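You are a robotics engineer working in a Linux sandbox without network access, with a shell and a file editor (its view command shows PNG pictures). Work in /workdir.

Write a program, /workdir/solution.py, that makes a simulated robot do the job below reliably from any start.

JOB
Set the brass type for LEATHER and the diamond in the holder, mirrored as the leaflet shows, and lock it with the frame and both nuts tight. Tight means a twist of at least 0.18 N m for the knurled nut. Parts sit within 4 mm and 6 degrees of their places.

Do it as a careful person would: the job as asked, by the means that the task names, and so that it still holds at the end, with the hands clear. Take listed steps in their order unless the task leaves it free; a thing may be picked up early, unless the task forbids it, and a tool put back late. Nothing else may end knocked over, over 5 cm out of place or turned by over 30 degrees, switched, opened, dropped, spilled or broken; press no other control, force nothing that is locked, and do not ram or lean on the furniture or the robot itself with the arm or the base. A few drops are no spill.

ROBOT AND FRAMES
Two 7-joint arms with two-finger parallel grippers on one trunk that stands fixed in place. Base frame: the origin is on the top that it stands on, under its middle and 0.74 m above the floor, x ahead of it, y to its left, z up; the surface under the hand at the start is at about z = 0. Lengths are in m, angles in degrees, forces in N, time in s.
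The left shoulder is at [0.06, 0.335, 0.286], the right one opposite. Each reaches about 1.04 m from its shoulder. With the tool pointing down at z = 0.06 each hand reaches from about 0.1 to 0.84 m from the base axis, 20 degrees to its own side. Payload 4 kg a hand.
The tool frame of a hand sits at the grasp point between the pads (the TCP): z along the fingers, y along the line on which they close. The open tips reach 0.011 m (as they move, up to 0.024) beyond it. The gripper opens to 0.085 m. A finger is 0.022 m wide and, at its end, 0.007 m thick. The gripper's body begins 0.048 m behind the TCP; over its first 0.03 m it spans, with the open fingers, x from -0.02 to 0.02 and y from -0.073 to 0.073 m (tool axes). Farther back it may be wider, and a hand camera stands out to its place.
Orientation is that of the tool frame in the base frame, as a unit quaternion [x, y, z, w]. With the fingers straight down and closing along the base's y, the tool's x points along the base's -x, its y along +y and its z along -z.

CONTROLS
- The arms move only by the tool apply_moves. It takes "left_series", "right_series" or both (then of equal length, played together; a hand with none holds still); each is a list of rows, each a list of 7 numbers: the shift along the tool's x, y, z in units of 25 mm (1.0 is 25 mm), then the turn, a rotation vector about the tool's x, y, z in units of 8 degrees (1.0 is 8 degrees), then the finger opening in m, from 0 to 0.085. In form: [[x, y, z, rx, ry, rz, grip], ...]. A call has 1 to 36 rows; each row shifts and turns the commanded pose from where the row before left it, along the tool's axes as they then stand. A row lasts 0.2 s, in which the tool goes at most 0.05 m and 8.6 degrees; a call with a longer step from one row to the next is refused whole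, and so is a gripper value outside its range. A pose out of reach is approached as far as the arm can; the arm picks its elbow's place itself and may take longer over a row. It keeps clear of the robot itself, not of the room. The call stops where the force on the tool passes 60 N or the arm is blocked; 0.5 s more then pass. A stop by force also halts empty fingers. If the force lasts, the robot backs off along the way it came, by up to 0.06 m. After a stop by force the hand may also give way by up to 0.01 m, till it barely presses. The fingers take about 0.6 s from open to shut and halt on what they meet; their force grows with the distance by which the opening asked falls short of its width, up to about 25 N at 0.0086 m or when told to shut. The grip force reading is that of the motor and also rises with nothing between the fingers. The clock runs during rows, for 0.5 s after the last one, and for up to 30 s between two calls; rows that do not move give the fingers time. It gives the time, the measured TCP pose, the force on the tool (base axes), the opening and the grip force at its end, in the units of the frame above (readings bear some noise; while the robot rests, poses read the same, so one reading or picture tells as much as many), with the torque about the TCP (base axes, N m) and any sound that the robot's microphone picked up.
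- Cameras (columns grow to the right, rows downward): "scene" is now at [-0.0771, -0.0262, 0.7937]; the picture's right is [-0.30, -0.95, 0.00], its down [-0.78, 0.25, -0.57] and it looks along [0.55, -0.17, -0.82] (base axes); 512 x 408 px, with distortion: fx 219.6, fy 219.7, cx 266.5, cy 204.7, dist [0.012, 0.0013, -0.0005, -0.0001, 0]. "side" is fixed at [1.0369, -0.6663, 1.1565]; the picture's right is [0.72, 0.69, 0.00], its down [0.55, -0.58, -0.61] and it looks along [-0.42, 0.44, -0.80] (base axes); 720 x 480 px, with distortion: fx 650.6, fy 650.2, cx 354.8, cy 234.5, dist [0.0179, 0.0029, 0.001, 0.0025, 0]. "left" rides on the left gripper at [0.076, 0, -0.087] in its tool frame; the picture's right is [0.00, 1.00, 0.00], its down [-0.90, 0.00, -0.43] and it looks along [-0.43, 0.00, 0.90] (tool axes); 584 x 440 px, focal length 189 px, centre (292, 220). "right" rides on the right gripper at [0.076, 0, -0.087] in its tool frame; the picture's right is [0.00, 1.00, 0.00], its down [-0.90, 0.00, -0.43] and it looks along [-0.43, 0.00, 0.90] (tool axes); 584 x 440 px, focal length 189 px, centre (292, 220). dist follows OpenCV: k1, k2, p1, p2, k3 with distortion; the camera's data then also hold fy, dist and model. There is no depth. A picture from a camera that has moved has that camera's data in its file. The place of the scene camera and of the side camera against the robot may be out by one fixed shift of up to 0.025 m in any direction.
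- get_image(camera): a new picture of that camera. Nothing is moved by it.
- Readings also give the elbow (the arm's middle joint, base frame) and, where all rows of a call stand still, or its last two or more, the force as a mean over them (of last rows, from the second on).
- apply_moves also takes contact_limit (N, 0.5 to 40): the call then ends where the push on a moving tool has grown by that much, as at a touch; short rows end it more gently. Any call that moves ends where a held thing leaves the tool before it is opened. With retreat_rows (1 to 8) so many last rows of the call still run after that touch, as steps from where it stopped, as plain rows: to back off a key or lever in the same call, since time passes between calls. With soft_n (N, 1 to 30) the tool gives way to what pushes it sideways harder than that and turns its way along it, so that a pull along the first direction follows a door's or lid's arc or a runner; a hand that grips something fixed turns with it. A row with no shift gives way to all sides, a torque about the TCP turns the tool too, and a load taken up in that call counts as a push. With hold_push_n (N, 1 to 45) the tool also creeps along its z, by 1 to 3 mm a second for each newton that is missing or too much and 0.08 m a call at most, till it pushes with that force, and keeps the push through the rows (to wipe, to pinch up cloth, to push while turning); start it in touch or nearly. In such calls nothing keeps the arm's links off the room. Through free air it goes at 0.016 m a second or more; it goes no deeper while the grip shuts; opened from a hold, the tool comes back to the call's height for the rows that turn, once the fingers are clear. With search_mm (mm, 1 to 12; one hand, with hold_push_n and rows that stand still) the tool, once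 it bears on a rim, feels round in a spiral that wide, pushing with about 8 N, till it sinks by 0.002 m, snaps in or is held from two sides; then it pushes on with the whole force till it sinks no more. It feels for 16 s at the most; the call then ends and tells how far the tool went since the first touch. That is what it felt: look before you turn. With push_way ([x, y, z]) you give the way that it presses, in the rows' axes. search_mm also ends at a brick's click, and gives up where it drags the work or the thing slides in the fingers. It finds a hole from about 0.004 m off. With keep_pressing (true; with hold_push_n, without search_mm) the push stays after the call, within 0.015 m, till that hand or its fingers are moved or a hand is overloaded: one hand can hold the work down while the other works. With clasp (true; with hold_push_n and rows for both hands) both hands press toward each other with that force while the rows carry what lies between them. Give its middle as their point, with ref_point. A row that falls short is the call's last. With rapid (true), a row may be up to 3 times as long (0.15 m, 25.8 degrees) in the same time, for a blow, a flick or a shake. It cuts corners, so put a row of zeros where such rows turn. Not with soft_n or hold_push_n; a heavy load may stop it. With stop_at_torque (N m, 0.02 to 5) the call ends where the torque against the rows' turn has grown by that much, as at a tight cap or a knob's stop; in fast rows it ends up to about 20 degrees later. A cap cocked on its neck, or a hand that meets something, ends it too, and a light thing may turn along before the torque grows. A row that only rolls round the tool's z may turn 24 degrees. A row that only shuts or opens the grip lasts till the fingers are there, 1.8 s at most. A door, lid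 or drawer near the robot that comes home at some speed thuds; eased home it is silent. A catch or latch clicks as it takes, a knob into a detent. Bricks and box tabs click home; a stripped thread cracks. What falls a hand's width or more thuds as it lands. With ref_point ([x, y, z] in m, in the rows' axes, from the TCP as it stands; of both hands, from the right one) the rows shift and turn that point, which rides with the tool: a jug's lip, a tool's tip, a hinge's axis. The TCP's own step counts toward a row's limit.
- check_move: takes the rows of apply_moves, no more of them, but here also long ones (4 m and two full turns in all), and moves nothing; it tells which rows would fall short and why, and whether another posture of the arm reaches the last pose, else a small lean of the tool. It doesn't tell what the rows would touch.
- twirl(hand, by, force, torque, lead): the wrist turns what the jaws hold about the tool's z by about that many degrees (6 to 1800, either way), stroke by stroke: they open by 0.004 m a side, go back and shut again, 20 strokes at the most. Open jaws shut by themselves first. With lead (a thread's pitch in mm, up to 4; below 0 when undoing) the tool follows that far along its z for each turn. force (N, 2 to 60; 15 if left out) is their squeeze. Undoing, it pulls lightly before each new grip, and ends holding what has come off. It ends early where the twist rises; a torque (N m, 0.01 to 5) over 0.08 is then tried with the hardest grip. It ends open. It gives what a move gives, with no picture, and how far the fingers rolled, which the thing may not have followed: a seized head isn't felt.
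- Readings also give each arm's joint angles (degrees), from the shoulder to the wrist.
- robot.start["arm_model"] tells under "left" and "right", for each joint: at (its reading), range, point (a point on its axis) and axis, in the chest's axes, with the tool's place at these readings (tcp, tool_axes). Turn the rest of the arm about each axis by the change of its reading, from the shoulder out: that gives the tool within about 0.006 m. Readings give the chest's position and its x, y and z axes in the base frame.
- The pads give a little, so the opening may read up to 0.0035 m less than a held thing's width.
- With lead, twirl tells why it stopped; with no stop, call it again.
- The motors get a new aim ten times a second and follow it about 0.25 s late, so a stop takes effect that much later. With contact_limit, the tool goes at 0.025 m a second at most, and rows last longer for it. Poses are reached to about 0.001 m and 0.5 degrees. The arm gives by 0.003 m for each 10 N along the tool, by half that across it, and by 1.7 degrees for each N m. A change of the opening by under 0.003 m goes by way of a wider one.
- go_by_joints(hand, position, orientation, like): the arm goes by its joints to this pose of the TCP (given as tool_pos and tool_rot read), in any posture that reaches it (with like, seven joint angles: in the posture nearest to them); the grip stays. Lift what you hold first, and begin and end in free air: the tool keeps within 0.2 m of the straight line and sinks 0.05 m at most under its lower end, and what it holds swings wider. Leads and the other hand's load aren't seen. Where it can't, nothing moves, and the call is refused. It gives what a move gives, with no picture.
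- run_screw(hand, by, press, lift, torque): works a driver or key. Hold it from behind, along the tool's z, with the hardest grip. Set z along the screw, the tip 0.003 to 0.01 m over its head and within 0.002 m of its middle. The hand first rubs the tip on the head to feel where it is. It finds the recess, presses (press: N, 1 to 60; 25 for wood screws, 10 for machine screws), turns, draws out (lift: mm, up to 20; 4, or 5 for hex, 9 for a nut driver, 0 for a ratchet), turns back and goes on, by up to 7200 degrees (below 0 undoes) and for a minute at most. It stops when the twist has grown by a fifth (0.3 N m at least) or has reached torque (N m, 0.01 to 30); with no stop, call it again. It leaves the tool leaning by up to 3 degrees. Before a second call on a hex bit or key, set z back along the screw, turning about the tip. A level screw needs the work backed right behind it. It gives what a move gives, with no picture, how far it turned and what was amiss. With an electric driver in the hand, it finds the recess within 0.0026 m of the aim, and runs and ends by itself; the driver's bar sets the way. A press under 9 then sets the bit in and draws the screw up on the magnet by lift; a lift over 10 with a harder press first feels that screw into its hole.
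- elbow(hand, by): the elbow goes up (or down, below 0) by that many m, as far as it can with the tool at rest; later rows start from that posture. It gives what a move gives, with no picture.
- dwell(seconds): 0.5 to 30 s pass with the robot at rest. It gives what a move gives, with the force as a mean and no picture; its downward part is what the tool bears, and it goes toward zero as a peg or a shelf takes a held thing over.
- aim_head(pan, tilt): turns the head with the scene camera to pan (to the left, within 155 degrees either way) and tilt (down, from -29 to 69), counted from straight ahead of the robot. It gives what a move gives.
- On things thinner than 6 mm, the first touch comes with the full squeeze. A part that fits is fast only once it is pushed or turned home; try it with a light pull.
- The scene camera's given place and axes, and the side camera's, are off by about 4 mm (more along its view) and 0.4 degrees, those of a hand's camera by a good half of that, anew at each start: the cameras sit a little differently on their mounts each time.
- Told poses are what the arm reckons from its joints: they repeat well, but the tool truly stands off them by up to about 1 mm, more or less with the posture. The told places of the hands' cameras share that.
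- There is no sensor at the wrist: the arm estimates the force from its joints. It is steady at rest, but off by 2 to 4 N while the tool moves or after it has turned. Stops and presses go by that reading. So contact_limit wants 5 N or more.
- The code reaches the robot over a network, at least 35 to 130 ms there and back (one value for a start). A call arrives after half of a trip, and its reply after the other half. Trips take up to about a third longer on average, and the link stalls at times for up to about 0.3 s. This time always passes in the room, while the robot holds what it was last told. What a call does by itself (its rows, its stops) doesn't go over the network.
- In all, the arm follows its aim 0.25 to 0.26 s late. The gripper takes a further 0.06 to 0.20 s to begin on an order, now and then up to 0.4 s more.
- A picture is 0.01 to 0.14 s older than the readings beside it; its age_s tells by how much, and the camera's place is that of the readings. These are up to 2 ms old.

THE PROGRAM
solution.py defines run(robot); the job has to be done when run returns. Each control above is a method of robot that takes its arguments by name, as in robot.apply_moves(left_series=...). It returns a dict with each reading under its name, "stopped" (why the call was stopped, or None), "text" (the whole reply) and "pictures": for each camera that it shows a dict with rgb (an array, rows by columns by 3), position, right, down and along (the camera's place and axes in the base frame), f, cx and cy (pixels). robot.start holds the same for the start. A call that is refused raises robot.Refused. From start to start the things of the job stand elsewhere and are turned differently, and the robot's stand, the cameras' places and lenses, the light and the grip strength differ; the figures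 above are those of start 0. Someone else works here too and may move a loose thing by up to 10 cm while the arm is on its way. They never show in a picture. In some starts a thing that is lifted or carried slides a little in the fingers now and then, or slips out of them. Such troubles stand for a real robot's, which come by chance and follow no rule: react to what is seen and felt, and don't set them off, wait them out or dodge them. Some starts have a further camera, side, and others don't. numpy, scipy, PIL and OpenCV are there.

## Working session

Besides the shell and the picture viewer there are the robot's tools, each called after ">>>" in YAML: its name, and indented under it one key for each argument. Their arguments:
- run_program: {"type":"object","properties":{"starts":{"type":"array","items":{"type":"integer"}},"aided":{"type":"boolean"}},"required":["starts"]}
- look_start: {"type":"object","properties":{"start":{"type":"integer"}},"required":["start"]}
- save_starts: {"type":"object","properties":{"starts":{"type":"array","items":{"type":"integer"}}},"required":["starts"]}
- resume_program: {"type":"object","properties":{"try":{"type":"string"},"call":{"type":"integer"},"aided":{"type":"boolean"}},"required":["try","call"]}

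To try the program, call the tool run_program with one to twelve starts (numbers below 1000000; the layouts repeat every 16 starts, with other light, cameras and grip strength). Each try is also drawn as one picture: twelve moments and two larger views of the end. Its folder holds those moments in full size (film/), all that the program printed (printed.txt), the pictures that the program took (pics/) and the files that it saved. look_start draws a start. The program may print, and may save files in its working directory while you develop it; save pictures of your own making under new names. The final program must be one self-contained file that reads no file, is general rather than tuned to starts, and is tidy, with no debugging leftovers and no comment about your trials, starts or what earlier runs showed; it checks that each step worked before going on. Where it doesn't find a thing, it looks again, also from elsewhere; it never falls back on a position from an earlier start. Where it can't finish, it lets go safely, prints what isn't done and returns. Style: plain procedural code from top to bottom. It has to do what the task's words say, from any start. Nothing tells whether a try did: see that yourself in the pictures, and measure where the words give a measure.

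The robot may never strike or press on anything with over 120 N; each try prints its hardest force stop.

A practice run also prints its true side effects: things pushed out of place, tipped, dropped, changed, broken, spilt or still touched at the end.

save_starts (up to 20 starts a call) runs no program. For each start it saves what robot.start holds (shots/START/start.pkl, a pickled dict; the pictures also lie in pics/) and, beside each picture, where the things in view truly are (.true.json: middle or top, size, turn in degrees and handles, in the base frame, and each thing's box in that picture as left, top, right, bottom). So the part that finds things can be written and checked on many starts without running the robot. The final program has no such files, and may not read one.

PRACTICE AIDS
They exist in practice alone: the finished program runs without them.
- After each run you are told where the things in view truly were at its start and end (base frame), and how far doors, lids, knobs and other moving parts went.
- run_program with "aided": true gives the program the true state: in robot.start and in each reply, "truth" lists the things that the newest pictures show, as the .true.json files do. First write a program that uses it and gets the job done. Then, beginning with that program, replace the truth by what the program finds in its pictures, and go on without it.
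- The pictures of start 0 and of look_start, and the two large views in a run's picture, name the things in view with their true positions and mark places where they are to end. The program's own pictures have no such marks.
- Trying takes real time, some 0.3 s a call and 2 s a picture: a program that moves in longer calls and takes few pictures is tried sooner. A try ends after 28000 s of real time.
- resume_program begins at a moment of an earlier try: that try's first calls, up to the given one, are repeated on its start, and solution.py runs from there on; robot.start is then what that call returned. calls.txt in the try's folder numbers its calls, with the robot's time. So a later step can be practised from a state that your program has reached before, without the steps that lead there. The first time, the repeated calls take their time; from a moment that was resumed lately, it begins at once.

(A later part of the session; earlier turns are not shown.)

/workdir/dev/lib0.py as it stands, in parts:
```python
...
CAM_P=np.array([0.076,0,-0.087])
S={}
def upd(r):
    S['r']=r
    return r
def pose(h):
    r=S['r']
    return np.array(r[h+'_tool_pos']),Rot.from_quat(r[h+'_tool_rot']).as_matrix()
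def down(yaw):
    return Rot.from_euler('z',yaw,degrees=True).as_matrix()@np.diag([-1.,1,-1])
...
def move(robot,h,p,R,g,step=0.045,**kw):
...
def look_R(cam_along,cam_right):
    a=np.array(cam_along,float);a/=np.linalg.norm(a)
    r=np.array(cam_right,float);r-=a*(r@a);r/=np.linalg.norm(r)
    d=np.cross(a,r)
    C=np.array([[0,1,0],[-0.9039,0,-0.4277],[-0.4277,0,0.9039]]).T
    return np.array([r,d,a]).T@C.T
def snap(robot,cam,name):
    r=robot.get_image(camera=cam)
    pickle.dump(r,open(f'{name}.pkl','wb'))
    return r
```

```bash
cd /workdir; ls runs/003_start0 runs/003_start0/*/ | head -80; head -40 runs/003_start0/printed.txt; cat runs/003_start0/calls.txt | head -8
```

```text
runs/003_start0:
calls.txt
film
film.png
leaf0.pkl
leaf1.pkl
leaf2.pkl
leaf3.pkl
leaf4.pkl
leaf5.pkl
leaf6.pkl
leaf7.pkl
leaf8.pkl
leaf9.pkl
pics
printed.txt
solution.py

runs/003_start0/film/:
00_0s.png
01_0s.png
02_5s.png
03_5s.png
04_5s.png
05_5s.png
06_11s.png
07_11s.png
08_11s.png
09_11s.png
10_15s.png
11_15s.png

runs/003_start0/pics/:
000_left.json
000_left.png
000_right.json
000_right.png
000_scene.json
000_scene.png
000_side.json
000_side.png
005_right.json
005_right.png
007_right.json
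007_right.png
009_right.json
009_right.png
011_right.json
011_right.png
014_right.json
014_right.png
016_right.json
016_right.png
018_right.json
018_right.png
020_right.json
020_right.png
022_right.json
022_right.png
024_right.json
024_right.png
STOP stopped in row 2 (left hand): the arm was blocked (upper arm on something outside); the commanded pose is now the measured one
move left [0.3  0.42 0.42] err [ 132.9 -283.9  -97.8] 1.06 t 2.9 [-15.3, 29.9, -70.0, 84.0, 28.1, 85.7, 126.8]
2.76228928565979
time_s: 2.9
left_tool_pos: [0.4329, 0.1361, 0.3222]
left_tool_rot: [0.009, 1.0, 0.002, -0.001]
left_wrist_force: [1.0, -0.7, -0.7]
left_wrist_torque: [0.14, 0.2, 0.1]
left_width: 0.0853
left_finger_force: 0.2
left_joint angles: [-15.3, 29.9, -70.0, 84.0, 28.1, 85.7, 126.8]
left_elbow: [0.2549, 0.3928, 0.654]
right_tool_pos: [0.474, -0.2669, 0.3088]
right_tool_rot: [0.001, 1.0, 0.001, 0.0]
right_wrist_force: [0.7, -0.5, 0.1]
right_wrist_torque: [0.22, 0.32, -0.22]
right_width: 0.0853
right_finger_force: 0.0
right_joint angles: [-36.2, 32.9, -74.9, 86.3, 31.7, 84.9, 140.7]
right_elbow: [0.2341, -0.47, 0.6419]
left joints allow a turn about the tool's z of: [80.0, -330.0]
the left upper arm leant on something, up to 58 N
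chest position: [0.0001, 0.0001, 0.2856]
chest axes: [[1.0, 0.0, 0.0], [0.0, 1.0, 0.0], [0.0, 0.0, 1.0]]
head pan, tilt: [-17.6, 55.1]
hardest press of base, trunk or arm so far: 37 N
stops so far: 1
stopped in row 2 (left hand): the arm was blocked (upper arm on something outside); the commanded pose is now the measured one
dict_keys(['stopped', 'text', 'time_s', 'left_tool_pos', 'left_tool_rot', 'left_wrist_force', 'left_wrist_torque', 'left_width', 'left_finger_force', 'left_joint angles', 'left_elbow', 'right_tool_pos', 'right_tool_rot', 'right_wrist_force', 'right_wrist_torque', 'right_width', 'right_finger_force', 'right_joint angles', 'right_elbow', "left joints allow a turn about the tool's z of", 'the left upper arm leant on something, up to 58 N', 'chest position', 'chest axes', 'head pan, tilt', 'hardest press of base, trunk or arm so far', 'stops so far', 'stopped in row 2 (left hand)', 'pictures']) []
move right [ 0.55 -0.1   0.3 ] err [-17.6 -34.6   1.8] 18.07 t 5.4 [-7.7, 66.3, -111.8, 68.7, 73.6, 117.4, 175.3]
move right [0.6099 0.198  0.2946] err [ -70.2 -291.5    5.4] 29.51 t 6.4 [-3.1, 69.2, -116.1, 66.6, 79.1, 117.4, 175.2]
1.019209861755371
move right [0.4914 0.2999 0.2438] err [  21.2 -156.6   21.4] 10.43 t 8.2 [16.5, 76.2, -117.1, 60.8, 89.7, 99.8, 175.7]
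1.048473834991455
move right [0.6205 0.2841 0.2438] err [-107.1 -140.    21.7] 10.31 t 9.0 [16.8, 76.7, -118.4, 60.8, 91.1, 100.5, 175.7]
0.9639725685119629
move right [0.7495 0.2683 0.2438] err [-235.4 -123.9   20.3] 10.43 t 9.8 [16.4, 76.3, -117.0, 60.9, 90.0, 99.4, 175.5]
0.8631141185760498
move right [0.7445 0.2274 0.1872] err [-229.3  -82.6   76.4] 10.43 t 10.6 [16.5, 76.3, -116.9, 60.7, 90.1, 99.4, 175.7]
1.336653470993042
1 2.9 s apply_moves
2 5.4 s apply_moves
3 6.4 s apply_moves
4 6.4 s get_image
5 8.2 s apply_moves
6 8.3 s get_image
7 9.0 s apply_moves
8 9.1 s get_image
```

View /workdir/runs/003_start0/film.png

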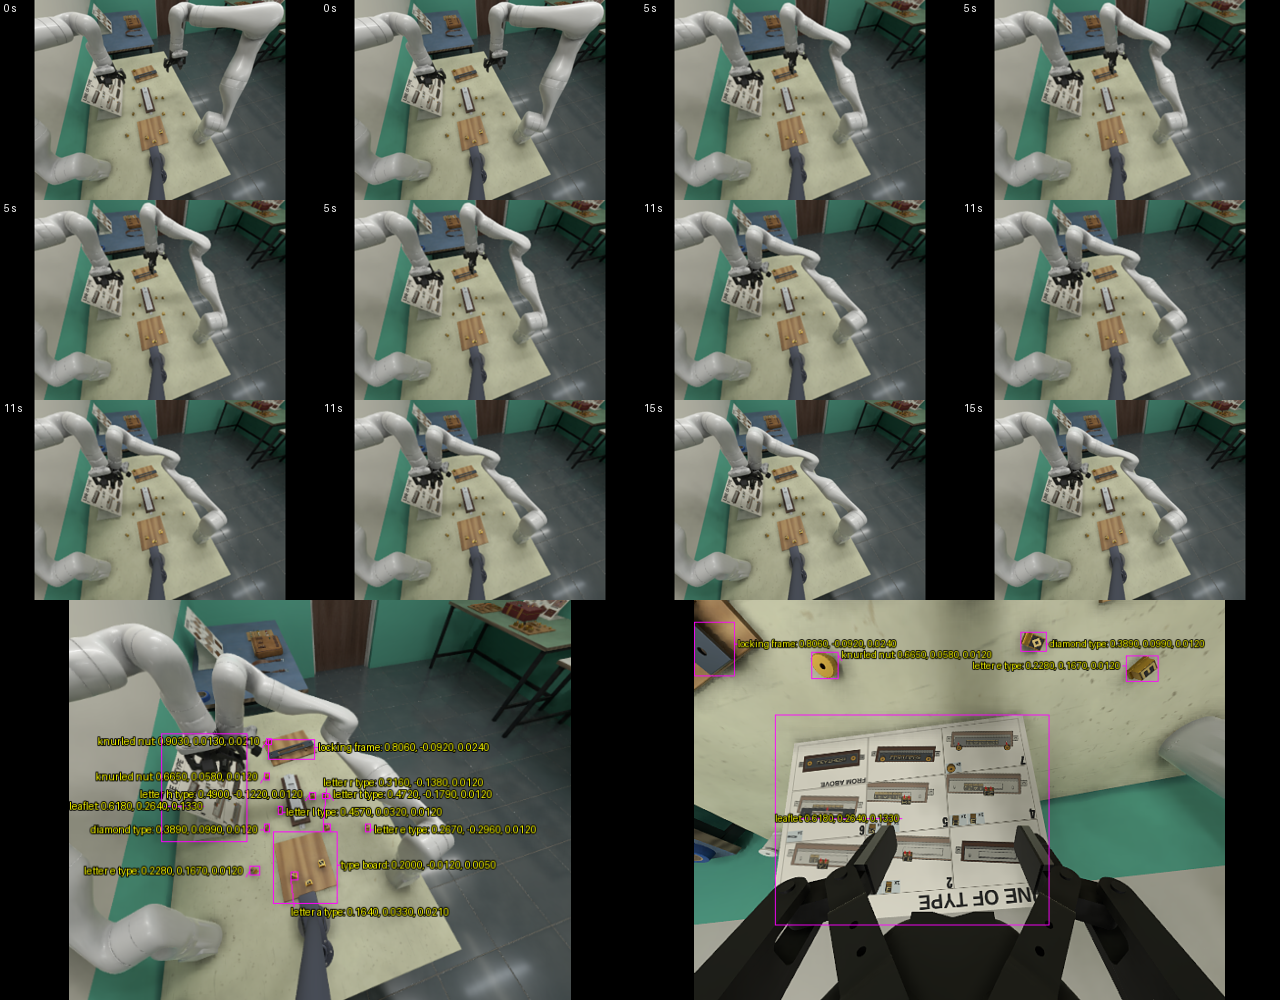

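```bash
cd /workdir
python3 - <<'E'
import pickle,numpy as np
from scipy.spatial.transform import Rotation as Rot
np.set_printoptions(precision=4,suppress=True,linewidth=150)
for s in (0,10):
  st=pickle.load(open(f'shots/{s}/start.pkl','rb'))
  for h in('left','right'):
    m=st['arm_model'][h]
    P=np.array(m['point']);A=np.array(m['axis']);q=np.radians(m['at'])
    tcp=np.array(m['tcp']);T=np.array(m['tool_axes']).T
    P=np.vstack([P,tcp]);A=np.vstack([A,T.T])
    for i in range(7):
        R=Rot.from_rotvec(-q[i]*A[i]/np.linalg.norm(A[i])).as_matrix()
        P[i+1:]=(P[i+1:]-P[i])@R.T+P[i];A[i+1:]=A[i+1:]@R.T
    print(s,h);print(np.hstack([P,A[:8]]));print(A[7:])
E
```

```text
0 left
[[ 0.06    0.33   -0.1283  0.      0.     -1.    ]
 [ 0.06    0.3354  0.     -0.      1.      0.    ]
 [ 0.06    0.3417  0.2104  0.0001 -0.0001  1.    ]
 [ 0.0601  0.3354  0.4208  0.      1.      0.    ]
 [ 0.06    0.329   0.6292 -0.     -0.      1.    ]
 [ 0.0601  0.3288  0.7351 -0.0001  0.9999  0.    ]
 [ 0.0601  0.3286  0.9025  0.     -0.      1.    ]
 [ 0.0601  0.3285  1.0446 -1.     -0.0001  0.    ]]
[[-1.     -0.0001  0.    ]
 [ 0.0001 -1.     -0.    ]
 [ 0.     -0.      1.    ]]
0 right
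[[ 0.06   -0.33   -0.1283  0.      0.      1.    ]
 [ 0.06   -0.3354  0.     -0.      1.      0.    ]
 [ 0.06   -0.3418  0.2105  0.0001 -0.     -1.    ]
 [ 0.0599 -0.3354  0.4208  0.      1.     -0.    ]
 [ 0.0599 -0.329   0.6292  0.0001 -0.     -1.    ]
 [ 0.0599 -0.3288  0.7351  0.      1.      0.    ]
 [ 0.0598 -0.3287  0.9026  0.0001  0.     -1.    ]
 [ 0.0597 -0.3287  1.0446 -1.      0.     -0.0001]]
[[-1.      0.     -0.0001]
 [-0.     -1.     -0.    ]
 [-0.0001 -0.      1.    ]]
10 left
[[ 0.06    0.33   -0.1283  0.      0.     -1.    ]
 [ 0.06    0.3354  0.     -0.0001  1.      0.    ]
 [ 0.06    0.3417  0.2104  0.     -0.      1.    ]
 [ 0.06    0.3354  0.4208  0.0001  1.     -0.    ]
 [ 0.0601  0.329   0.6292  0.      0.      1.0001]
 [ 0.06    0.3288  0.7351  0.0001  1.     -0.    ]
 [ 0.06    0.3287  0.9026  0.0001  0.      1.    ]
 [ 0.0599  0.3287  1.0446 -1.      0.0001  0.0001]]
[[-1.      0.0001  0.0001]
 [-0.0001 -1.      0.    ]
 [ 0.0001  0.      1.    ]]
10 right
[[ 0.06   -0.33   -0.1283  0.      0.      1.    ]
 [ 0.06   -0.3354  0.     -0.      1.      0.    ]
 [ 0.0599 -0.3417  0.2104  0.      0.     -1.0001]
 [ 0.06   -0.3354  0.4208  0.      1.     -0.    ]
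 [ 0.0601 -0.329   0.6292 -0.     -0.0001 -1.    ]
 [ 0.06   -0.3288  0.7351  0.      1.     -0.    ]
 [ 0.06   -0.3286  0.9026  0.     -0.0001 -1.    ]
 [ 0.06   -0.3286  1.0446 -1.      0.     -0.    ]]
[[-1.      0.     -0.    ]
 [-0.     -1.      0.0001]
 [-0.      0.0001  1.    ]]
```

```bash
cd /workdir; cat > dev/kin0.py <<'E'
SH={'left':np.array([0.06,0.335,0.2856]),'right':np.array([0.06,-0.335,0.2856])}
SG={'left':np.array([-1,1,1,1,1,1,1.]),'right':np.array([1,1,-1,1,-1,1,-1.])}
L1,L2,L3=0.4208,0.3143,0.3095
LO=np.array([-175,-126,-175,2,-175,-117,-175.]);HI=np.array([175,126,175,145,175,117,175.])
FLIP=np.diag([-1.,-1,1])
def rz(a):
    a=np.asarray(a,float);c,s=np.cos(a),np.sin(a);o=np.zeros_like(a)
    return np.stack([np.stack([c,-s,o],-1),np.stack([s,c,o],-1),np.stack([o,o,o+1],-1)],-2)
def ry(a):
    a=np.asarray(a,float);c,s=np.cos(a),np.sin(a);o=np.zeros_like(a)
    return np.stack([np.stack([c,o,s],-1),np.stack([o,o+1,o],-1),np.stack([-s,o,c],-1)],-2)
def fk(h,q):
    a=np.radians(np.asarray(q,float)*SG[h])
    R=rz(a[...,0])@ry(a[...,1]);E=SH[h]+L1*R[...,2]
    R=R@rz(a[...,2])@ry(a[...,3]);W=E+L2*R[...,2]
    R=R@rz(a[...,4])@ry(a[...,5])@rz(a[...,6])@FLIP
    return E,W,W+L3*R[...,2],R
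def wrap(a): return (a+180)%360-180
def swivel(h,q):
    E,W,_,_=fk(h,q);u=W-SH[h];u/=np.linalg.norm(u)
    up=np.array([0,0,1.])-u*u[2];up/=np.linalg.norm(up);s=np.cross(up,u)
    return float(np.degrees(np.arctan2((E-SH[h])@s,(E-SH[h])@up)))
def ik(h,p,R,sw):
    sw=np.radians(np.atleast_1d(sw).astype(float))
    W=p-L3*R[:,2];u=W-SH[h];d=np.linalg.norm(u);u=u/d
    if d>L1+L2-1e-4: return np.zeros((0,7))
    up=np.array([0,0,1.])-u*u[2];up/=np.linalg.norm(up);s=np.cross(up,u)
    al=(L1*L1-L2*L2+d*d)/(2*d);r=np.sqrt(max(L1*L1-al*al,0))
    e=(al*u+r*(np.cos(sw)[:,None]*up+np.sin(sw)[:,None]*s))
    f=(u*d-e)/L2;e=e/L1
    out=[]
    for b in(1,-1):
        a1=np.arctan2(b*e[:,1],b*e[:,0]);a2=b*np.arccos(np.clip(e[:,2],-1,1))
        M=rz(a1)@ry(a2);g=np.einsum('nji,nj->ni',M,f)
        a3=np.arctan2(g[:,1],g[:,0]);a4=np.arccos(np.clip(g[:,2],-1,1))
        N=np.swapaxes(M@rz(a3)@ry(a4),1,2)@R@FLIP
        for c in(1,-1):
            a5=np.arctan2(c*N[:,1,2],c*N[:,0,2]);a6=c*np.arccos(np.clip(N[:,2,2],-1,1));a7=np.arctan2(c*N[:,2,1],-c*N[:,2,0])
            out.append(np.degrees(np.stack([a1,a2,a3,a4,a5,a6,a7],1))*SG[h])
    q=np.concatenate(out)
    return q[np.all((q>LO)&(q<HI),1)]
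def joints(h): return np.array(S['r'][h+'_joint angles'])
def goj(robot,h,p,R,sw=0,q=None):
    p=np.array(p,float)
    if q is None:
        Q=ik(h,p,R,sw)
        if not len(Q): print('no ik',p);return None
        q=Q[np.argmin(np.abs(Q-joints(h)).sum(1))]
    t0=S['r']['time_s']
    try:
        r=upd(robot.go_by_joints(hand=h,position=[float(x) for x in p],orientation=[float(x) for x in Rot.from_matrix(R).as_quat()],like=[float(x) for x in q]))
    except robot.Refused as e:
        print('REFUSED',e);return None
    p1,R1=pose(h)
    print('goj',h,np.round(p,3),'err',np.round((p1-p)*1000,1),round(np.degrees(Rot.from_matrix(R1.T@R).magnitude()),2),'dt',round(r['time_s']-t0,1),'want',q.round(0),'got',r[h+'_joint angles'],'sw',round(swivel(h,joints(h)),1),r['stopped'])
    return r
E
cat > dev/e2.py <<'E'
def run(robot):
    upd(robot.start)
    print('sw',swivel('left',joints('left')),swivel('right',joints('right')))
    r=goj(robot,'left',[0.30,0.28,0.45],down(0),-5)
    print(r['text'])
    c=np.array([0.618,0.264,0.133]); yaw=np.radians(-7)
    ex=np.array([np.cos(yaw),np.sin(yaw),0]);ey=np.array([-np.sin(yaw),np.cos(yaw),0]);ez=np.array([0,0,1.])
    up=ey*0.193+ez*0.265;up/=np.linalg.norm(up)
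    n=np.cross(ex,up)
    goj(robot,'right',[0.5,-0.05,0.3],down(83),0)
    for k,(u,v,d) in enumerate([(0,0.06,0.26),(-0.13,0.09,0.15),(0,0.09,0.15),(0.13,0.09,0.15),(0.13,0.02,0.15),(0,0.02,0.15),(-0.13,0.02,0.15),(-0.13,-0.06,0.15),(0,-0.06,0.15),(0.13,-0.06,0.15)]):
        R=look_R(-n,-ex)
        cp=c+u*ex+v*up+n*d
        if goj(robot,'right',cp-R@CAM_P,R,0): snap(robot,'right',f'leaf{k}')
    goj(robot,'right',[0.5,-0.05,0.3],down(83),0)
    for sw in (0,20,-40):
        goj(robot,'right',[0.45,-0.2,0.2],down(0),sw)
        for dp in ([0,0,-0.002],[0,0,-0.02],[0,0,-0.06],[0,0,0.08],[0,0.05,0],[0.0,-0.15,0]):
            move(robot,'right',pose('right')[0]+dp,down(0),0.085)
            print('   sw',round(swivel('right',joints('right')),1))
    p0,R0=pose('right')
    print(robot.check_move(right_series=[[-20,0,0,0,0,0,0.08]]))
    print(robot.check_move(right_series=[[-2,0,0,0,0,0,0.08]]))
E
cat dev/lib0.py dev/kin0.py dev/e2.py > solution.py; python3 -c "
exec(open('solution.py').read())
st=pickle.load(open('shots/0/start.pkl','rb'));upd(st)
for h in('left','right'):
    q=joints(h);print(fk(h,q),swivel(h,q));print(ik(h,*pose(h),swivel(h,q)).round(1),q)
"
```

```text
(array([0.22503888, 0.3393217 , 0.67266089]), array([0.45155264, 0.12715555, 0.62304699]), array([0.45147522, 0.12693403, 0.31354708]), array([[-9.99999003e-01, -1.38978875e-03, -2.50132573e-04],
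       [-1.38960941e-03,  9.99998778e-01, -7.15738185e-04],
       [ 2.51126992e-04, -7.15389885e-04, -9.99999713e-01]])) 20.180979091136866
[[  -1.8   22.4  -45.6   83.    15.9   81.3  136. ]
 [  -1.8   22.4  -45.6   83.  -164.1  -81.3  -44. ]] [ -1.5  23.1 -44.4  82.5  16.1  80.9 136.8]
(array([ 0.24468048, -0.46967132,  0.63891204]), array([ 0.48742951, -0.27191055,  0.61156107]), array([ 0.48766413, -0.27127741,  0.30206181]), array([[-9.99996861e-01,  2.38809504e-03,  7.58072538e-04],
       [ 2.38964149e-03,  9.99995052e-01,  2.04567800e-03],
       [-7.53183514e-04,  2.04748311e-03, -9.99997620e-01]])) -41.06561166839679
[[ -37.7   31.8  -77.5   87.7   31.    85.4  139.5]
 [ -37.7   31.8  -77.5   87.7 -149.   -85.4  -40.5]
 [ 142.3  -31.8  102.5   87.7   31.    85.4  139.5]
 [ 142.3  -31.8  102.5   87.7 -149.   -85.4  -40.5]] [-36.1  32.9 -74.9  86.3  31.7  84.9 140.7]
```

>>> run_program:
  starts: [0]

```text
start 0: the program ran to its end; ended at 86 s after 38 calls; force stops 0; side effects: none; picture: runs/004_start0/film.png
truly, at the start (base frame, m): letter l type middle [0.457, 0.032, 0.012], turned -116.0 degrees; letter e type middle [0.267, -0.296, 0.012], turned -114.0 degrees; letter a type middle [0.164, 0.033, 0.021], turned -6.0 degrees; letter t type middle [0.472, -0.179, 0.012], turned 156.0 degrees; letter h type middle [0.49, -0.122, 0.012], turned -7.0 degrees; letter e type middle [0.228, 0.167, 0.012], turned -50.0 degrees; letter r type middle [0.316, -0.138, 0.012], turned -178.0 degrees; diamond type middle [0.389, 0.099, 0.012], turned 61.0 degrees; locking frame middle [0.806, -0.092, 0.024], turned 98.0 degrees; knurled nut middle [0.665, 0.058, 0.012], turned 111.0 degrees; knurled nut middle [0.903, 0.013,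 0.021], turned 6.0 degrees; leaflet middle [0.618, 0.264, 0.133], turned -7.0 degrees; type board middle [0.2, -0.012, 0.005], turned 0.0 degrees; letter n type middle [0.174, -0.074, 0.021], turned -2.0 degrees
truly, at the end (base frame, m): letter l type middle [0.457, 0.032, 0.012], turned -116.0 degrees; letter e type middle [0.267, -0.296, 0.012], turned -114.0 degrees; letter a type middle [0.164, 0.033, 0.021], turned -6.0 degrees; letter t type middle [0.472, -0.179, 0.012], turned 156.0 degrees; letter h type middle [0.49, -0.122, 0.012], turned -7.0 degrees; letter e type middle [0.228, 0.167, 0.012], turned -50.0 degrees; letter r type middle [0.316, -0.138, 0.012], turned -178.0 degrees; diamond type middle [0.389, 0.099, 0.012], turned 61.0 degrees; locking frame middle [0.806, -0.092, 0.024], turned 98.0 degrees; knurled nut middle [0.665, 0.058, 0.012], turned 111.0 degrees; knurled nut middle [0.903, 0.013, 0.021], turned 6.0 degrees; letter n type middle [0.174, -0.074, 0.021], turned -2.0 degrees; type board middle [0.2, -0.012, 0.005], turned 0.0 degrees
 155.0]
   sw -0.6
move right [ 0.4497 -0.2996  0.1978] err [-1.4 -0.5  0.3] 0.49 t 51.5 [3.9, 18.1, -0.1, 106.5, -0.3, 55.5, 175.9]
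   sw -0.0
goj right [ 0.45 -0.2   0.2 ] err [-0.4  0.1 -0.4] 0.16 dt 12.2 want [ 50.  26.  44. 102. 160. -60.   1.] got [50.8, 24.3, 45.2, 103.7, 160.2, -60.1, 1.9] sw 19.6 None
move right [ 0.4496 -0.1999  0.1976] err [0.2 0.2 0.5] 0.11 t 64.5 [50.8, 24.5, 45.1, 103.8, 160.1, -59.9, 2.0]
   sw 19.7
move right [ 0.4498 -0.1997  0.1781] err [ 0.3 -0.5 -0.9] 0.16 t 65.2 [49.7, 26.4, 44.1, 105.5, 158.4, -56.9, 3.4]
   sw 20.3
move right [ 0.4501 -0.2002  0.1172] err [-0.4 -0.1  0.3] 0.16 t 66.1 [46.4, 32.0, 40.1, 110.1, 152.7, -47.9, 8.3]
   sw 21.3
move right [ 0.4497 -0.2003  0.1975] err [-0.1 -0.1  0.4] 0.16 t 67.1 [50.7, 24.4, 45.1, 103.9, 160.2, -59.8, 2.0]
   sw 19.6
move right [ 0.4496 -0.1504  0.1979] err [-0.1  0.9 -0.1] 0.36 t 68.0 [55.5, 26.8, 44.0, 100.2, 159.4, -61.6, -4.4]
   sw 20.8
move right [ 0.4495 -0.2995  0.1978] err [-0.5 -1.3 -0.8] 0.51 t 69.5 [38.2, 21.8, 46.1, 107.8, 161.0, -58.0, 16.1]
   sw 18.1
goj right [ 0.45 -0.2   0.2 ] err [ 0.4  0.  -0.3] 0.11 dt 10.4 want [-26.  37. -71. 102.  37.  69. 124.] got [-24.4, 37.6, -68.3, 101.0, 37.8, 68.1, 125.0] sw -39.6 None
move right [ 0.4504 -0.2     0.1977] err [-0.1 -0.1  0. ] 0.11 t 80.6 [-24.3, 37.8, -68.2, 101.1, 38.0, 67.9, 124.9]
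   sw -39.6
move right [ 0.4503 -0.2001  0.1777] err [-0.7  0.5  0.2] 0.36 t 81.4 [-23.3, 39.5, -66.6, 102.7, 39.5, 65.6, 123.7]
   sw -39.9
move right [ 0.4496 -0.1996  0.1179] err [ 0.5  0.  -0.5] 0.26 t 82.3 [-19.7, 43.8, -60.7, 107.6, 46.0, 57.4, 118.5]
   sw -39.3
move right [ 0.4501 -0.1996  0.1974] err [-0.5 -1.   1. ] 0.62 t 83.3 [-25.1, 37.8, -68.8, 101.5, 38.1, 67.6, 124.5]
   sw -39.9
move right [ 0.4496 -0.1506  0.1984] err [-0.1  0.5 -0.7] 0.36 t 84.2 [-15.4, 39.2, -66.2, 97.7, 38.3, 69.4, 119.4]
   sw -40.0
move right [ 0.4495 -0.3001  0.1977] err [ 1.  -0.8  0. ] 0.4 t 85.5 [-41.9, 37.2, -71.8, 104.8, 38.4, 67.0, 137.5]
   sw -40.6
{'stopped': None, 'text': 'right hand would fall short: row 1 (row 1: joint 4, 7 at its end (1 is at the shoulder); short by 0.19 m and 0.0 degrees; no clear posture reaches the last pose from here)', 'right hand would fall short': 'row 1 (row 1: joint 4, 7 at its end (1 is at the shoulder); short by 0.19 m and 0.0 degrees; no clear posture reaches the last pose from here)', 'pictures': {}}
{'stopped': None, 'text': 'every row is in reach', 'every row is in reach': '', 'pictures': {}}
```

```bash
cd /workdir; head -42 runs/004_start0/printed.txt | cut -c1-220; python3 - <<'E'
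import pickle,glob
from PIL import Image
fs=sorted(glob.glob('runs/004_start0/leaf*.pkl'));print(fs)
W=Image.new('RGB',(584*3,440*3))
for i,f in enumerate(fs[:9]):
    W.paste(Image.fromarray(pickle.load(open(f,'rb'))['pictures']['right']['rgb']).rotate(180),((i%3)*584,(i//3)*440))
W.save('/tmp/m0.png')
E
```

```text
sw 20.180979091136866 -41.06561166839679
goj left [0.3  0.28 0.45] err [ 0.1  0.1 -0.6] 0.11 dt 2.5 want [ -6.  -9. -15.  88.  -2. 101. 171.] got [-5.4, -8.7, -13.1, 87.9, -2.0, 100.6, 172.0] sw -4.2 None
time_s: 2.5
left_tool_pos: [0.3001, 0.2801, 0.4494]
left_tool_rot: [-0.001, 1.0, 0.0, 0.0]
left_wrist_force: [1.0, 0.6, -0.6]
left_wrist_torque: [-0.05, 0.22, 0.03]
left_width: 0.0853
left_finger_force: 0.1
left_joint angles: [-5.4, -8.7, -13.1, 87.9, -2.0, 100.6, 172.0]
left_elbow: [-0.0051, 0.3289, 0.7017]
right_tool_pos: [0.474, -0.2667, 0.3088]
right_tool_rot: [0.001, 1.0, 0.001, 0.0]
right_wrist_force: [0.3, 0.0, 0.1]
right_wrist_torque: [0.07, 0.09, -0.25]
right_width: 0.0853
right_finger_force: 0.1
right_joint angles: [-36.1, 32.9, -74.9, 86.3, 31.7, 84.9, 140.7]
right_elbow: [0.2341, -0.47, 0.6419]
chest position: [0.0001, 0.0001, 0.2856]
chest axes: [[1.0, 0.0001, 0.0], [-0.0001, 1.0, 0.0], [0.0, 0.0, 1.0]]
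head pan, tilt: [-17.6, 55.1]
goj right [ 0.5  -0.05  0.3 ] err [ 0.  -0.2 -0.1] 0.21 dt 14.3 want [  33.   30.   -0.   67.    0.   83. -130.] got [32.9, 29.9, 1.1, 67.6, -0.6, 82.6, -128.9] sw 0.6 None
goj right [0.61  0.198 0.295] err [ 0.  -0.1 -0.4] 0.04 dt 2.4 want [  36.   55.   -0.   27.  -21.   78. -132.] got [35.2, 54.5, -1.4, 29.1, -20.0, 77.1, -131.7] sw -1.2 None
goj right [0.494 0.32  0.254] err [ 0.1 -0.1  1.1] 0.23 dt 1.6 want [  51.   54.   -0.   37.  -16.   65. -144.] got [50.7, 53.3, 1.2, 38.6, -17.6, 64.4, -143.1] sw 1.0 None
no ik [0.62288849 0.30381355 0.25407726]
no ik [0.75191949 0.28797054 0.25407726]
no ik [0.74689724 0.24706761 0.19749345]
goj right [0.618 0.263 0.197] err [ 0.1 -0.1  0.1] 0.13 dt 1.6 want [  40.   68.   -0.   17.  -20.   74. -135.] got [39.4, 66.7, -0.3, 20.2, -20.0, 72.6, -134.0] sw -0.3 None
goj right [0.489 0.279 0.197] err [-0.3  0.3  0. ] 0.17 dt 2.5 want [  49.   50.   -0.   57.  -20.   51. -136.] got [48.0, 49.0, -0.6, 58.3, -20.0, 50.3, -135.7] sw -0.5 None
goj right [0.483 0.232 0.133] err [0.4 0.1 0.2] 0.17 dt 1.4 want [  46.   48.    0.   73.  -27.   39. -125.] got [45.7, 47.8, 0.2, 73.7, -28.3, 38.4, -123.4] sw 0.2 None
goj right [0.612 0.216 0.133] err [ 0.3 -0.7 -0.5] 0.13 dt 2.0 want [  37.   61.   -0.   45.  -25.   56. -123.] got [36.5, 60.3, -0.4, 46.4, -24.5, 55.3, -122.7] sw -0.4 None
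no ik [0.74115753 0.20032142 0.13282623]
goj right [ 0.5  -0.05  0.3 ] err [-0.3 -0.4  0.5] 0.26 dt 2.2 want [  33.   30.   -0.   67.    0.   83. -130.] got [33.0, 29.6, 1.3, 67.9, -0.6, 82.2, -128.8] sw 0.8 None
goj right [ 0.45 -0.2   0.2 ] err [ 0.3  0.2 -0.4] 0.26 dt 15.3 want [ 19.  21.  -0. 102.   0.  57. 161.] got [18.6, 20.5, 0.5, 102.4, -0.3, 57.1, 161.9] sw 0.2 None
move right [ 0.4503 -0.1998  0.1976] err [-0.3 -0.1  0.1] 0.36 t 46.5 [18.5, 20.6, 0.4, 102.6, -0.3, 56.8, 162.4]
   sw 0.2
move right [ 0.45   -0.1999  0.1777] err [-0.4  0.1  0.2] 0.47 t 47.3 [18.8, 22.4, 0.4, 104.2, 0.2, 53.7, 161.3]
   sw 0.2
move right [ 0.4496 -0.1998  0.1179] err [ 0.8 -0.1 -0.2] 0.28 t 48.2 [17.7, 28.0, -0.6, 109.0, 0.3, 43.1, 161.4]
   sw -0.3
move right [ 0.4504 -0.1999  0.1977] err [-0.8  0.   1.2] 0.57 t 49.2 [18.6, 20.2, 0.3, 103.1, 0.1, 56.2, 162.0]
['runs/004_start0/leaf0.pkl', 'runs/004_start0/leaf1.pkl', 'runs/004_start0/leaf5.pkl', 'runs/004_start0/leaf6.pkl', 'runs/004_start0/leaf7.pkl', 'runs/004_start0/leaf8.pkl']
```

View /tmp/m0.png

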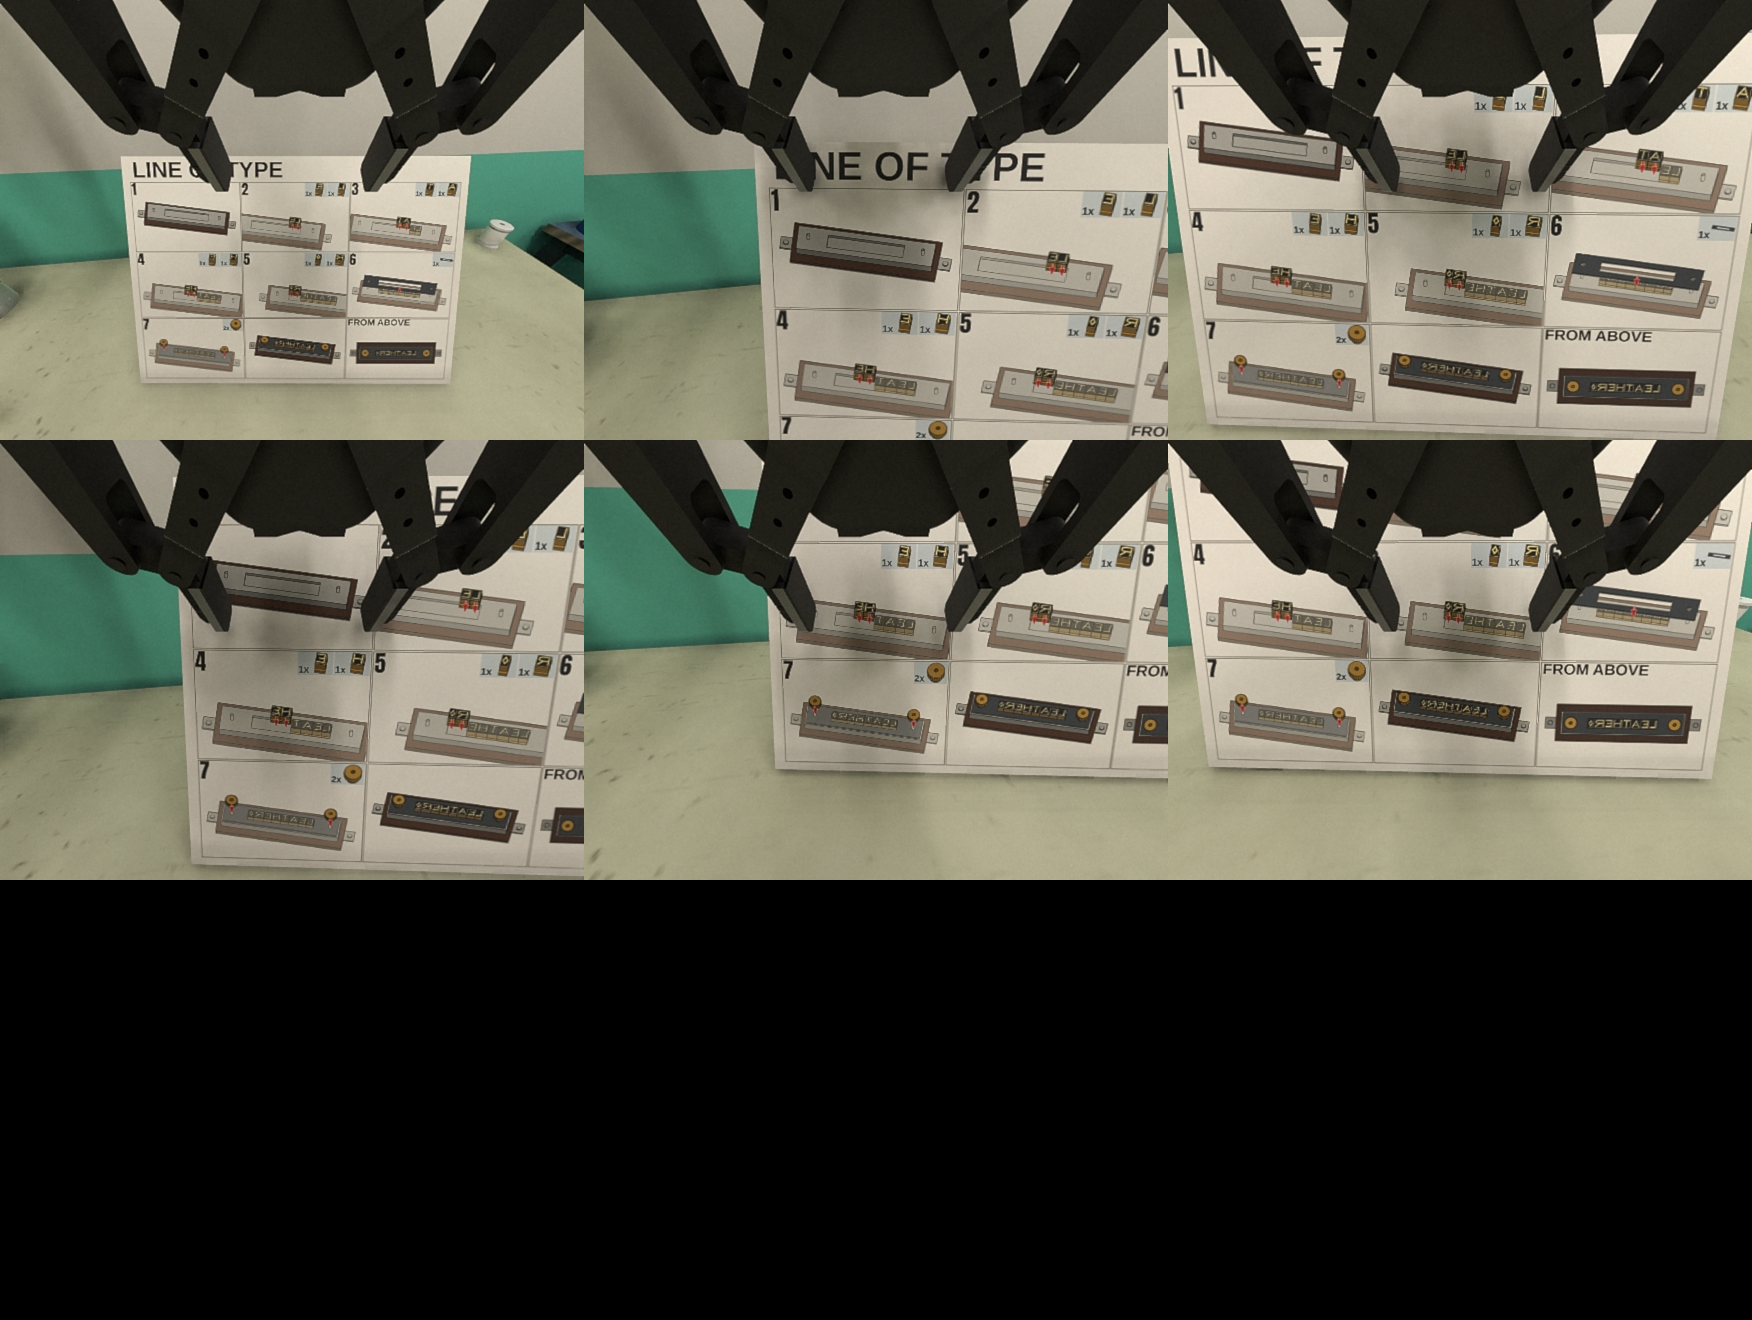

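```bash
cd /workdir; cat > dev/e3.py <<'E'
def gob(robot,h,p,R):
    Q=ik(h,np.array(p,float),R,np.arange(-40,41,10))
    Q=Q[(Q[:,1]>-30)&(Q[:,5]>0)]
    if not len(Q): print('no ik',p);return None
    q=Q[np.argmin(np.abs(Q-joints(h)).max(1)+[abs(swivel(h,q)) for q in Q])]
    return goj(robot,h,p,R,q=q)
def camat(robot,h,target,along,right,d,name):
    R=look_R(along,right);a=np.array(along,float);a/=np.linalg.norm(a)
    p=np.array(target)-a*d-R@CAM_P
    if gob(robot,h,p,R): snap(robot,h,name)
def run(robot):
    upd(robot.start)
    t=time.time()
    r=goj(robot,'left',[0.30,0.28,0.45],down(0),-5)
    gob(robot,'right',[0.5,-0.05,0.25],down(83));snap(robot,'right','h0')
    gob(robot,'right',[0.5,-0.02,0.10],down(83));snap(robot,'right','h1')
    camat(robot,'right',[0.5,-0.03,0.02],[0,0,-1],[-1,0,0],0.17,'h2')
    camat(robot,'right',[0.43,-0.02,0.02],[0,0,-1],[-1,0,0],0.155,'h3')
    camat(robot,'right',[0.58,-0.04,0.02],[0,0,-1],[-1,0,0],0.155,'h4')
    camat(robot,'right',[0.5,-0.05,0.02],[0,1,-0.6],[-1,0,0],0.17,'h5')
    camat(robot,'right',[0.5,-0.05,0.02],[0,1,-1.5],[-1,0,0],0.17,'h6')
    gob(robot,'right',[0.5,-0.05,0.25],down(83))
    gob(robot,'right',[0.316,-0.138,0.2],down(88))
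    gob(robot,'right',[0.316,-0.138,0.045],down(92));snap(robot,'right','r0')
    gob(robot,'right',[0.316,-0.138,0.02],down(92));snap(robot,'right','r1')
    gob(robot,'right',[0.316,-0.138,0.2],down(92))
    gob(robot,'right',[0.665,0.058,0.2],down(60))
    gob(robot,'right',[0.665,0.058,0.04],down(60));snap(robot,'right','n0')
    camat(robot,'right',[0.665,0.058,0.012],[0.7,0.7,-0.5],[-0.7,0.7,0],0.14,'n1')
    gob(robot,'right',[0.6,-0.05,0.25],down(30))
    camat(robot,'right',[0.806,-0.092,0.024],[1,0.1,-1.2],[0,1,0],0.18,'f0')
    print('real',time.time()-t)
E
cat dev/lib0.py dev/kin0.py dev/e3.py > solution.py; python3 - <<'E'
import pickle,glob
from PIL import Image
im=Image.fromarray(pickle.load(open('runs/004_start0/leaf5.pkl','rb'))['pictures']['right']['rgb']).rotate(180)
im.crop((20,130,584,430)).resize((564*3,900),Image.LANCZOS).save('/tmp/m0.png')
E
```

```text
(no output)
```

View /tmp/m0.png

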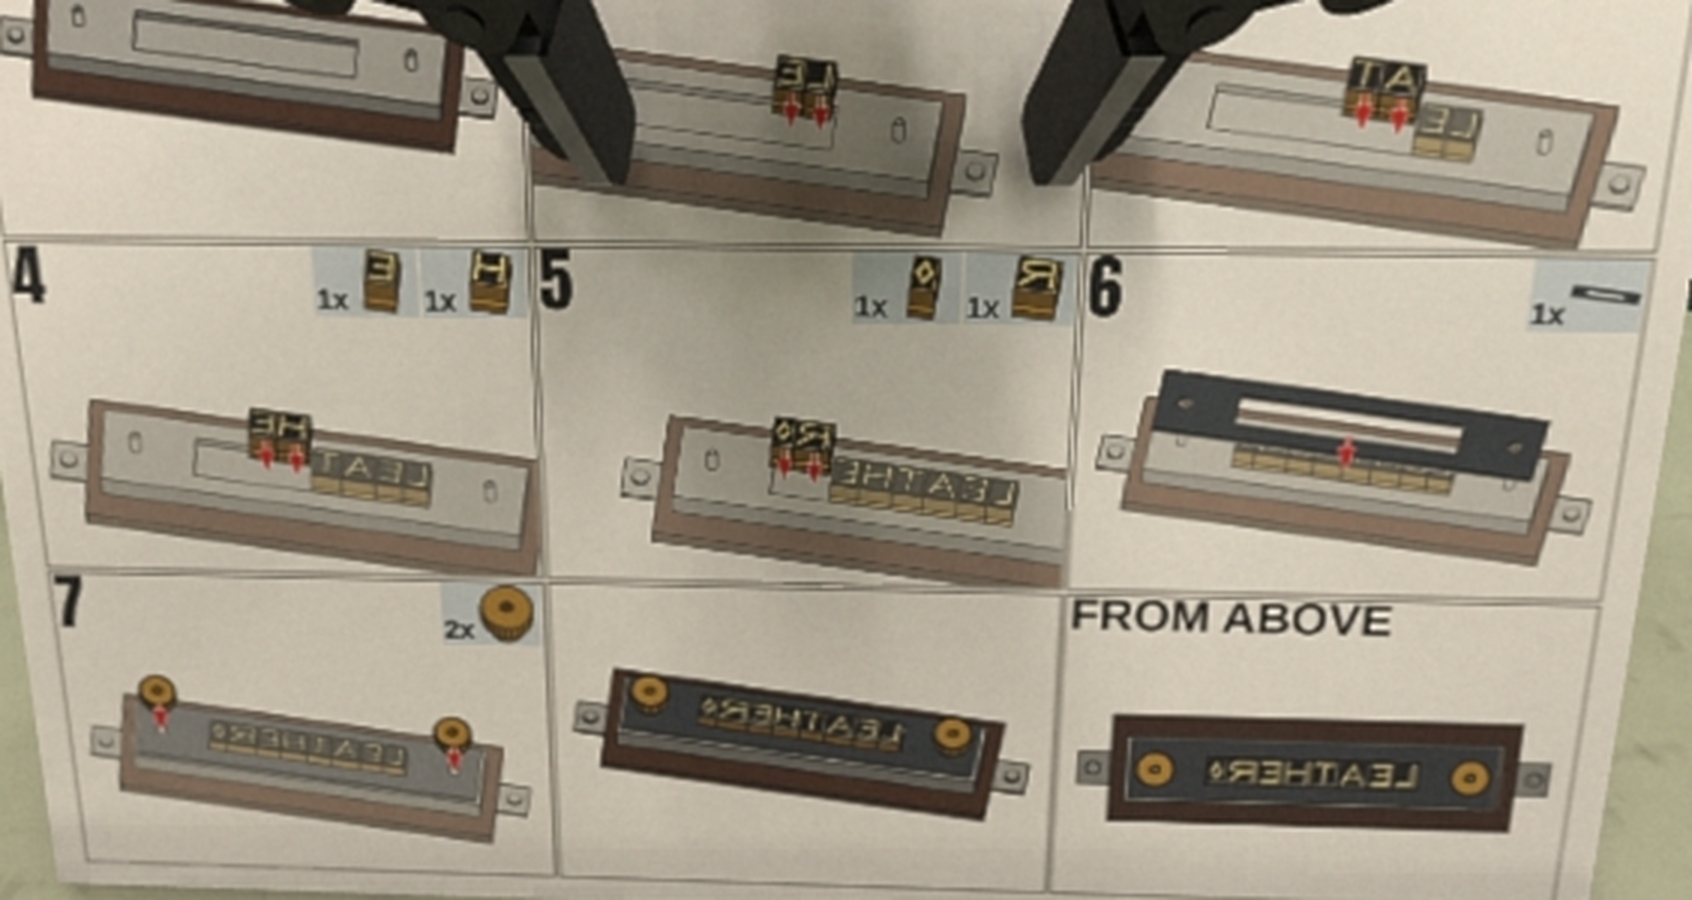

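>>> run_program:
  starts: [0]

```text
start 0: the program ran to its end; ended at 76 s after 29 calls; force stops 0; side effects: none; picture: runs/005_start0/film.png
truly, at the start (base frame, m): letter l type middle [0.457, 0.032, 0.012], turned -116.0 degrees; letter e type middle [0.267, -0.296, 0.012], turned -114.0 degrees; letter a type middle [0.164, 0.033, 0.021], turned -6.0 degrees; letter t type middle [0.472, -0.179, 0.012], turned 156.0 degrees; letter h type middle [0.49, -0.122, 0.012], turned -7.0 degrees; letter e type middle [0.228, 0.167, 0.012], turned -50.0 degrees; letter r type middle [0.316, -0.138, 0.012], turned -178.0 degrees; diamond type middle [0.389, 0.099, 0.012], turned 61.0 degrees; locking frame middle [0.806, -0.092, 0.024], turned 98.0 degrees; knurled nut middle [0.665, 0.058, 0.012], turned 111.0 degrees; knurled nut middle [0.903, 0.013, 0.021], turned 6.0 degrees; leaflet middle [0.618, 0.264, 0.133], turned -7.0 degrees; type board middle [0.2, -0.012, 0.005], turned 0.0 degrees; letter n type middle [0.174, -0.074, 0.021], turned -2.0 degrees
truly, at the end (base frame, m): letter l type middle [0.457, 0.032, 0.012], turned -116.0 degrees; letter e type middle [0.267, -0.296, 0.012], turned -114.0 degrees; letter a type middle [0.164, 0.033, 0.021], turned -6.0 degrees; letter t type middle [0.472, -0.179, 0.012], turned 156.0 degrees; letter h type middle [0.49, -0.122, 0.012], turned -7.0 degrees; letter e type middle [0.228, 0.167, 0.012], turned -50.0 degrees; letter r type middle [0.316, -0.138, 0.012], turned -178.0 degrees; diamond type middle [0.389, 0.099, 0.012], turned 61.0 degrees; locking frame middle [0.806, -0.092, 0.024], turned 98.0 degrees; knurled nut middle [0.665, 0.058, 0.012], turned 111.0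 degrees; knurled nut middle [0.903, 0.013, 0.021], turned 6.0 degrees; frame rest middle [0.846, -0.086, 0.011], turned 8.0 degrees; leaflet middle [0.618, 0.264, 0.133], turned -7.0 degrees
 0.9, 83.5, -0.7, 54.0, -131.4] sw 0.6 None
goj right [0.5   0.001 0.079] err [-0.3 -0.3 -0.2] 0.0 dt 2.2 want [  47.   59.    0.   57.   17.   83. -142.] got [47.2, 58.7, 1.8, 58.8, 15.9, 81.5, -140.9] sw 1.5 None
goj right [0.43  0.011 0.064] err [ 0.4 -0.1  0. ] 0.23 dt 1.3 want [  52.   56.   -0.   69.   16.   76. -149.] got [52.8, 54.9, 1.8, 70.7, 14.6, 74.8, -147.8] sw 1.5 None
goj right [ 0.58  -0.009  0.064] err [ 0.1 -0.6 -0.3] 0.16 dt 2.1 want [  41.   69.   -0.   38.   19.   90. -134.] got [41.8, 68.2, 2.9, 40.0, 16.3, 88.7, -133.0] sw 2.7 None
goj right [ 0.5   -0.084  0.077] err [ 0.   0.3 -0.2] 0.24 dt 4.9 want [ 10.  42.   0. 106. -57.  41. -53.] got [8.5, 41.6, -1.2, 106.5, -56.0, 40.5, -52.8] sw -0.8 None
goj right [ 0.5   -0.056  0.086] err [ 0.7 -0.3  0.4] 0.25 dt 3.0 want [ 37.  41.  15.  94. -25.  46. -99.] got [37.2, 40.1, 15.7, 94.2, -24.8, 45.9, -97.9] sw 10.3 None
goj right [ 0.5  -0.05  0.25] err [0.5 0.1 0.9] 0.23 dt 2.4 want [  33.   32.   -0.   74.    0.   75. -130.] got [33.5, 31.3, 1.8, 74.3, -0.7, 74.3, -128.8] sw 1.1 None
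goj right [ 0.316 -0.138  0.2  ] err [ 0.   0.1 -0.3] 0.06 dt 2.6 want [  38.   10.   -0.  117.    0.   53. -130.] got [36.3, 9.6, -0.4, 117.9, 0.1, 52.4, -128.6] sw -0.1 None
goj right [ 0.316 -0.138  0.045] err [-0.6  0.6 -0.3] 0.26 dt 2.4 want [  38.   30.   -0.  129.    0.   21. -126.] got [36.5, 30.3, -0.2, 129.4, 0.1, 20.5, -124.7] sw -0.1 None
goj right [ 0.316 -0.138  0.02 ] err [ 0.1 -0.2  0. ] 0.26 dt 1.0 want [  38.   35.   -0.  130.   -0.   16. -126.] got [36.5, 34.4, 0.0, 130.2, -0.3, 15.5, -124.3] sw -0.0 None
goj right [ 0.316 -0.138  0.2  ] err [-0.3 -0.5  0.3] 0.19 dt 2.7 want [  38.   10.   -0.  117.    0.   53. -126.] got [37.7, 9.5, 1.2, 117.9, -0.3, 52.7, -124.2] sw 0.2 None
no ik [0.665, 0.058, 0.2]
goj right [0.665 0.058 0.04 ] err [0.1 0.1 0.2] 0.26 dt 4.9 want [  33.   76.   -0.   20.   -0.   84. -153.] got [33.1, 75.8, 2.9, 21.4, -2.7, 83.0, -152.1] sw 2.8 None
goj right [0.657 0.05  0.053] err [-0.2  0.9  0.6] 0.27 dt 4.9 want [ 28.  52.  -0.  90. -82.  10. -85.] got [26.8, 51.9, -1.8, 90.3, -81.9, 9.6, -83.5] sw -1.4 None
goj right [ 0.6  -0.05  0.25] err [-0.1 -0.5  0.1] 0.23 dt 5.4 want [  33.   45.   13.   49.   -9.   86. -173.] got [32.8, 44.4, 13.9, 50.9, -9.8, 85.4, -172.2] sw 10.6 None
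goj right [ 0.786 -0.096  0.097] err [0.2 0.1 0.2] 0.35 dt 17.5 want [ 19.  64.  -0.  39.   2.  62. 163.] got [18.2, 63.9, -0.4, 39.8, 2.1, 61.3, 162.7] sw -0.4 None
real 65.83365297317505
```

```bash
cd /workdir; cat > dev/mont.py <<'E'
import pickle,sys
from PIL import Image
def load(f):
    r=pickle.load(open(f,'rb'));return list(r['pictures'].values())[0]
if __name__=='__main__':
    d=sys.argv[1];names=sys.argv[2:];n=3 if len(names)>4 else 2
    W=Image.new('RGB',(584*n,440*((len(names)+n-1)//n)))
    for i,f in enumerate(names):
        W.paste(Image.fromarray(load(f'{d}/{f}.pkl')['rgb']).rotate(180),((i%n)*584,(i//n)*440))
    W.save('/tmp/m0.png')
E
python3 dev/mont.py runs/005_start0 h0 h1 h2 h3 h4 h5 h6 r0 r1 n0 n1 f0
```

```text
(no output)
```

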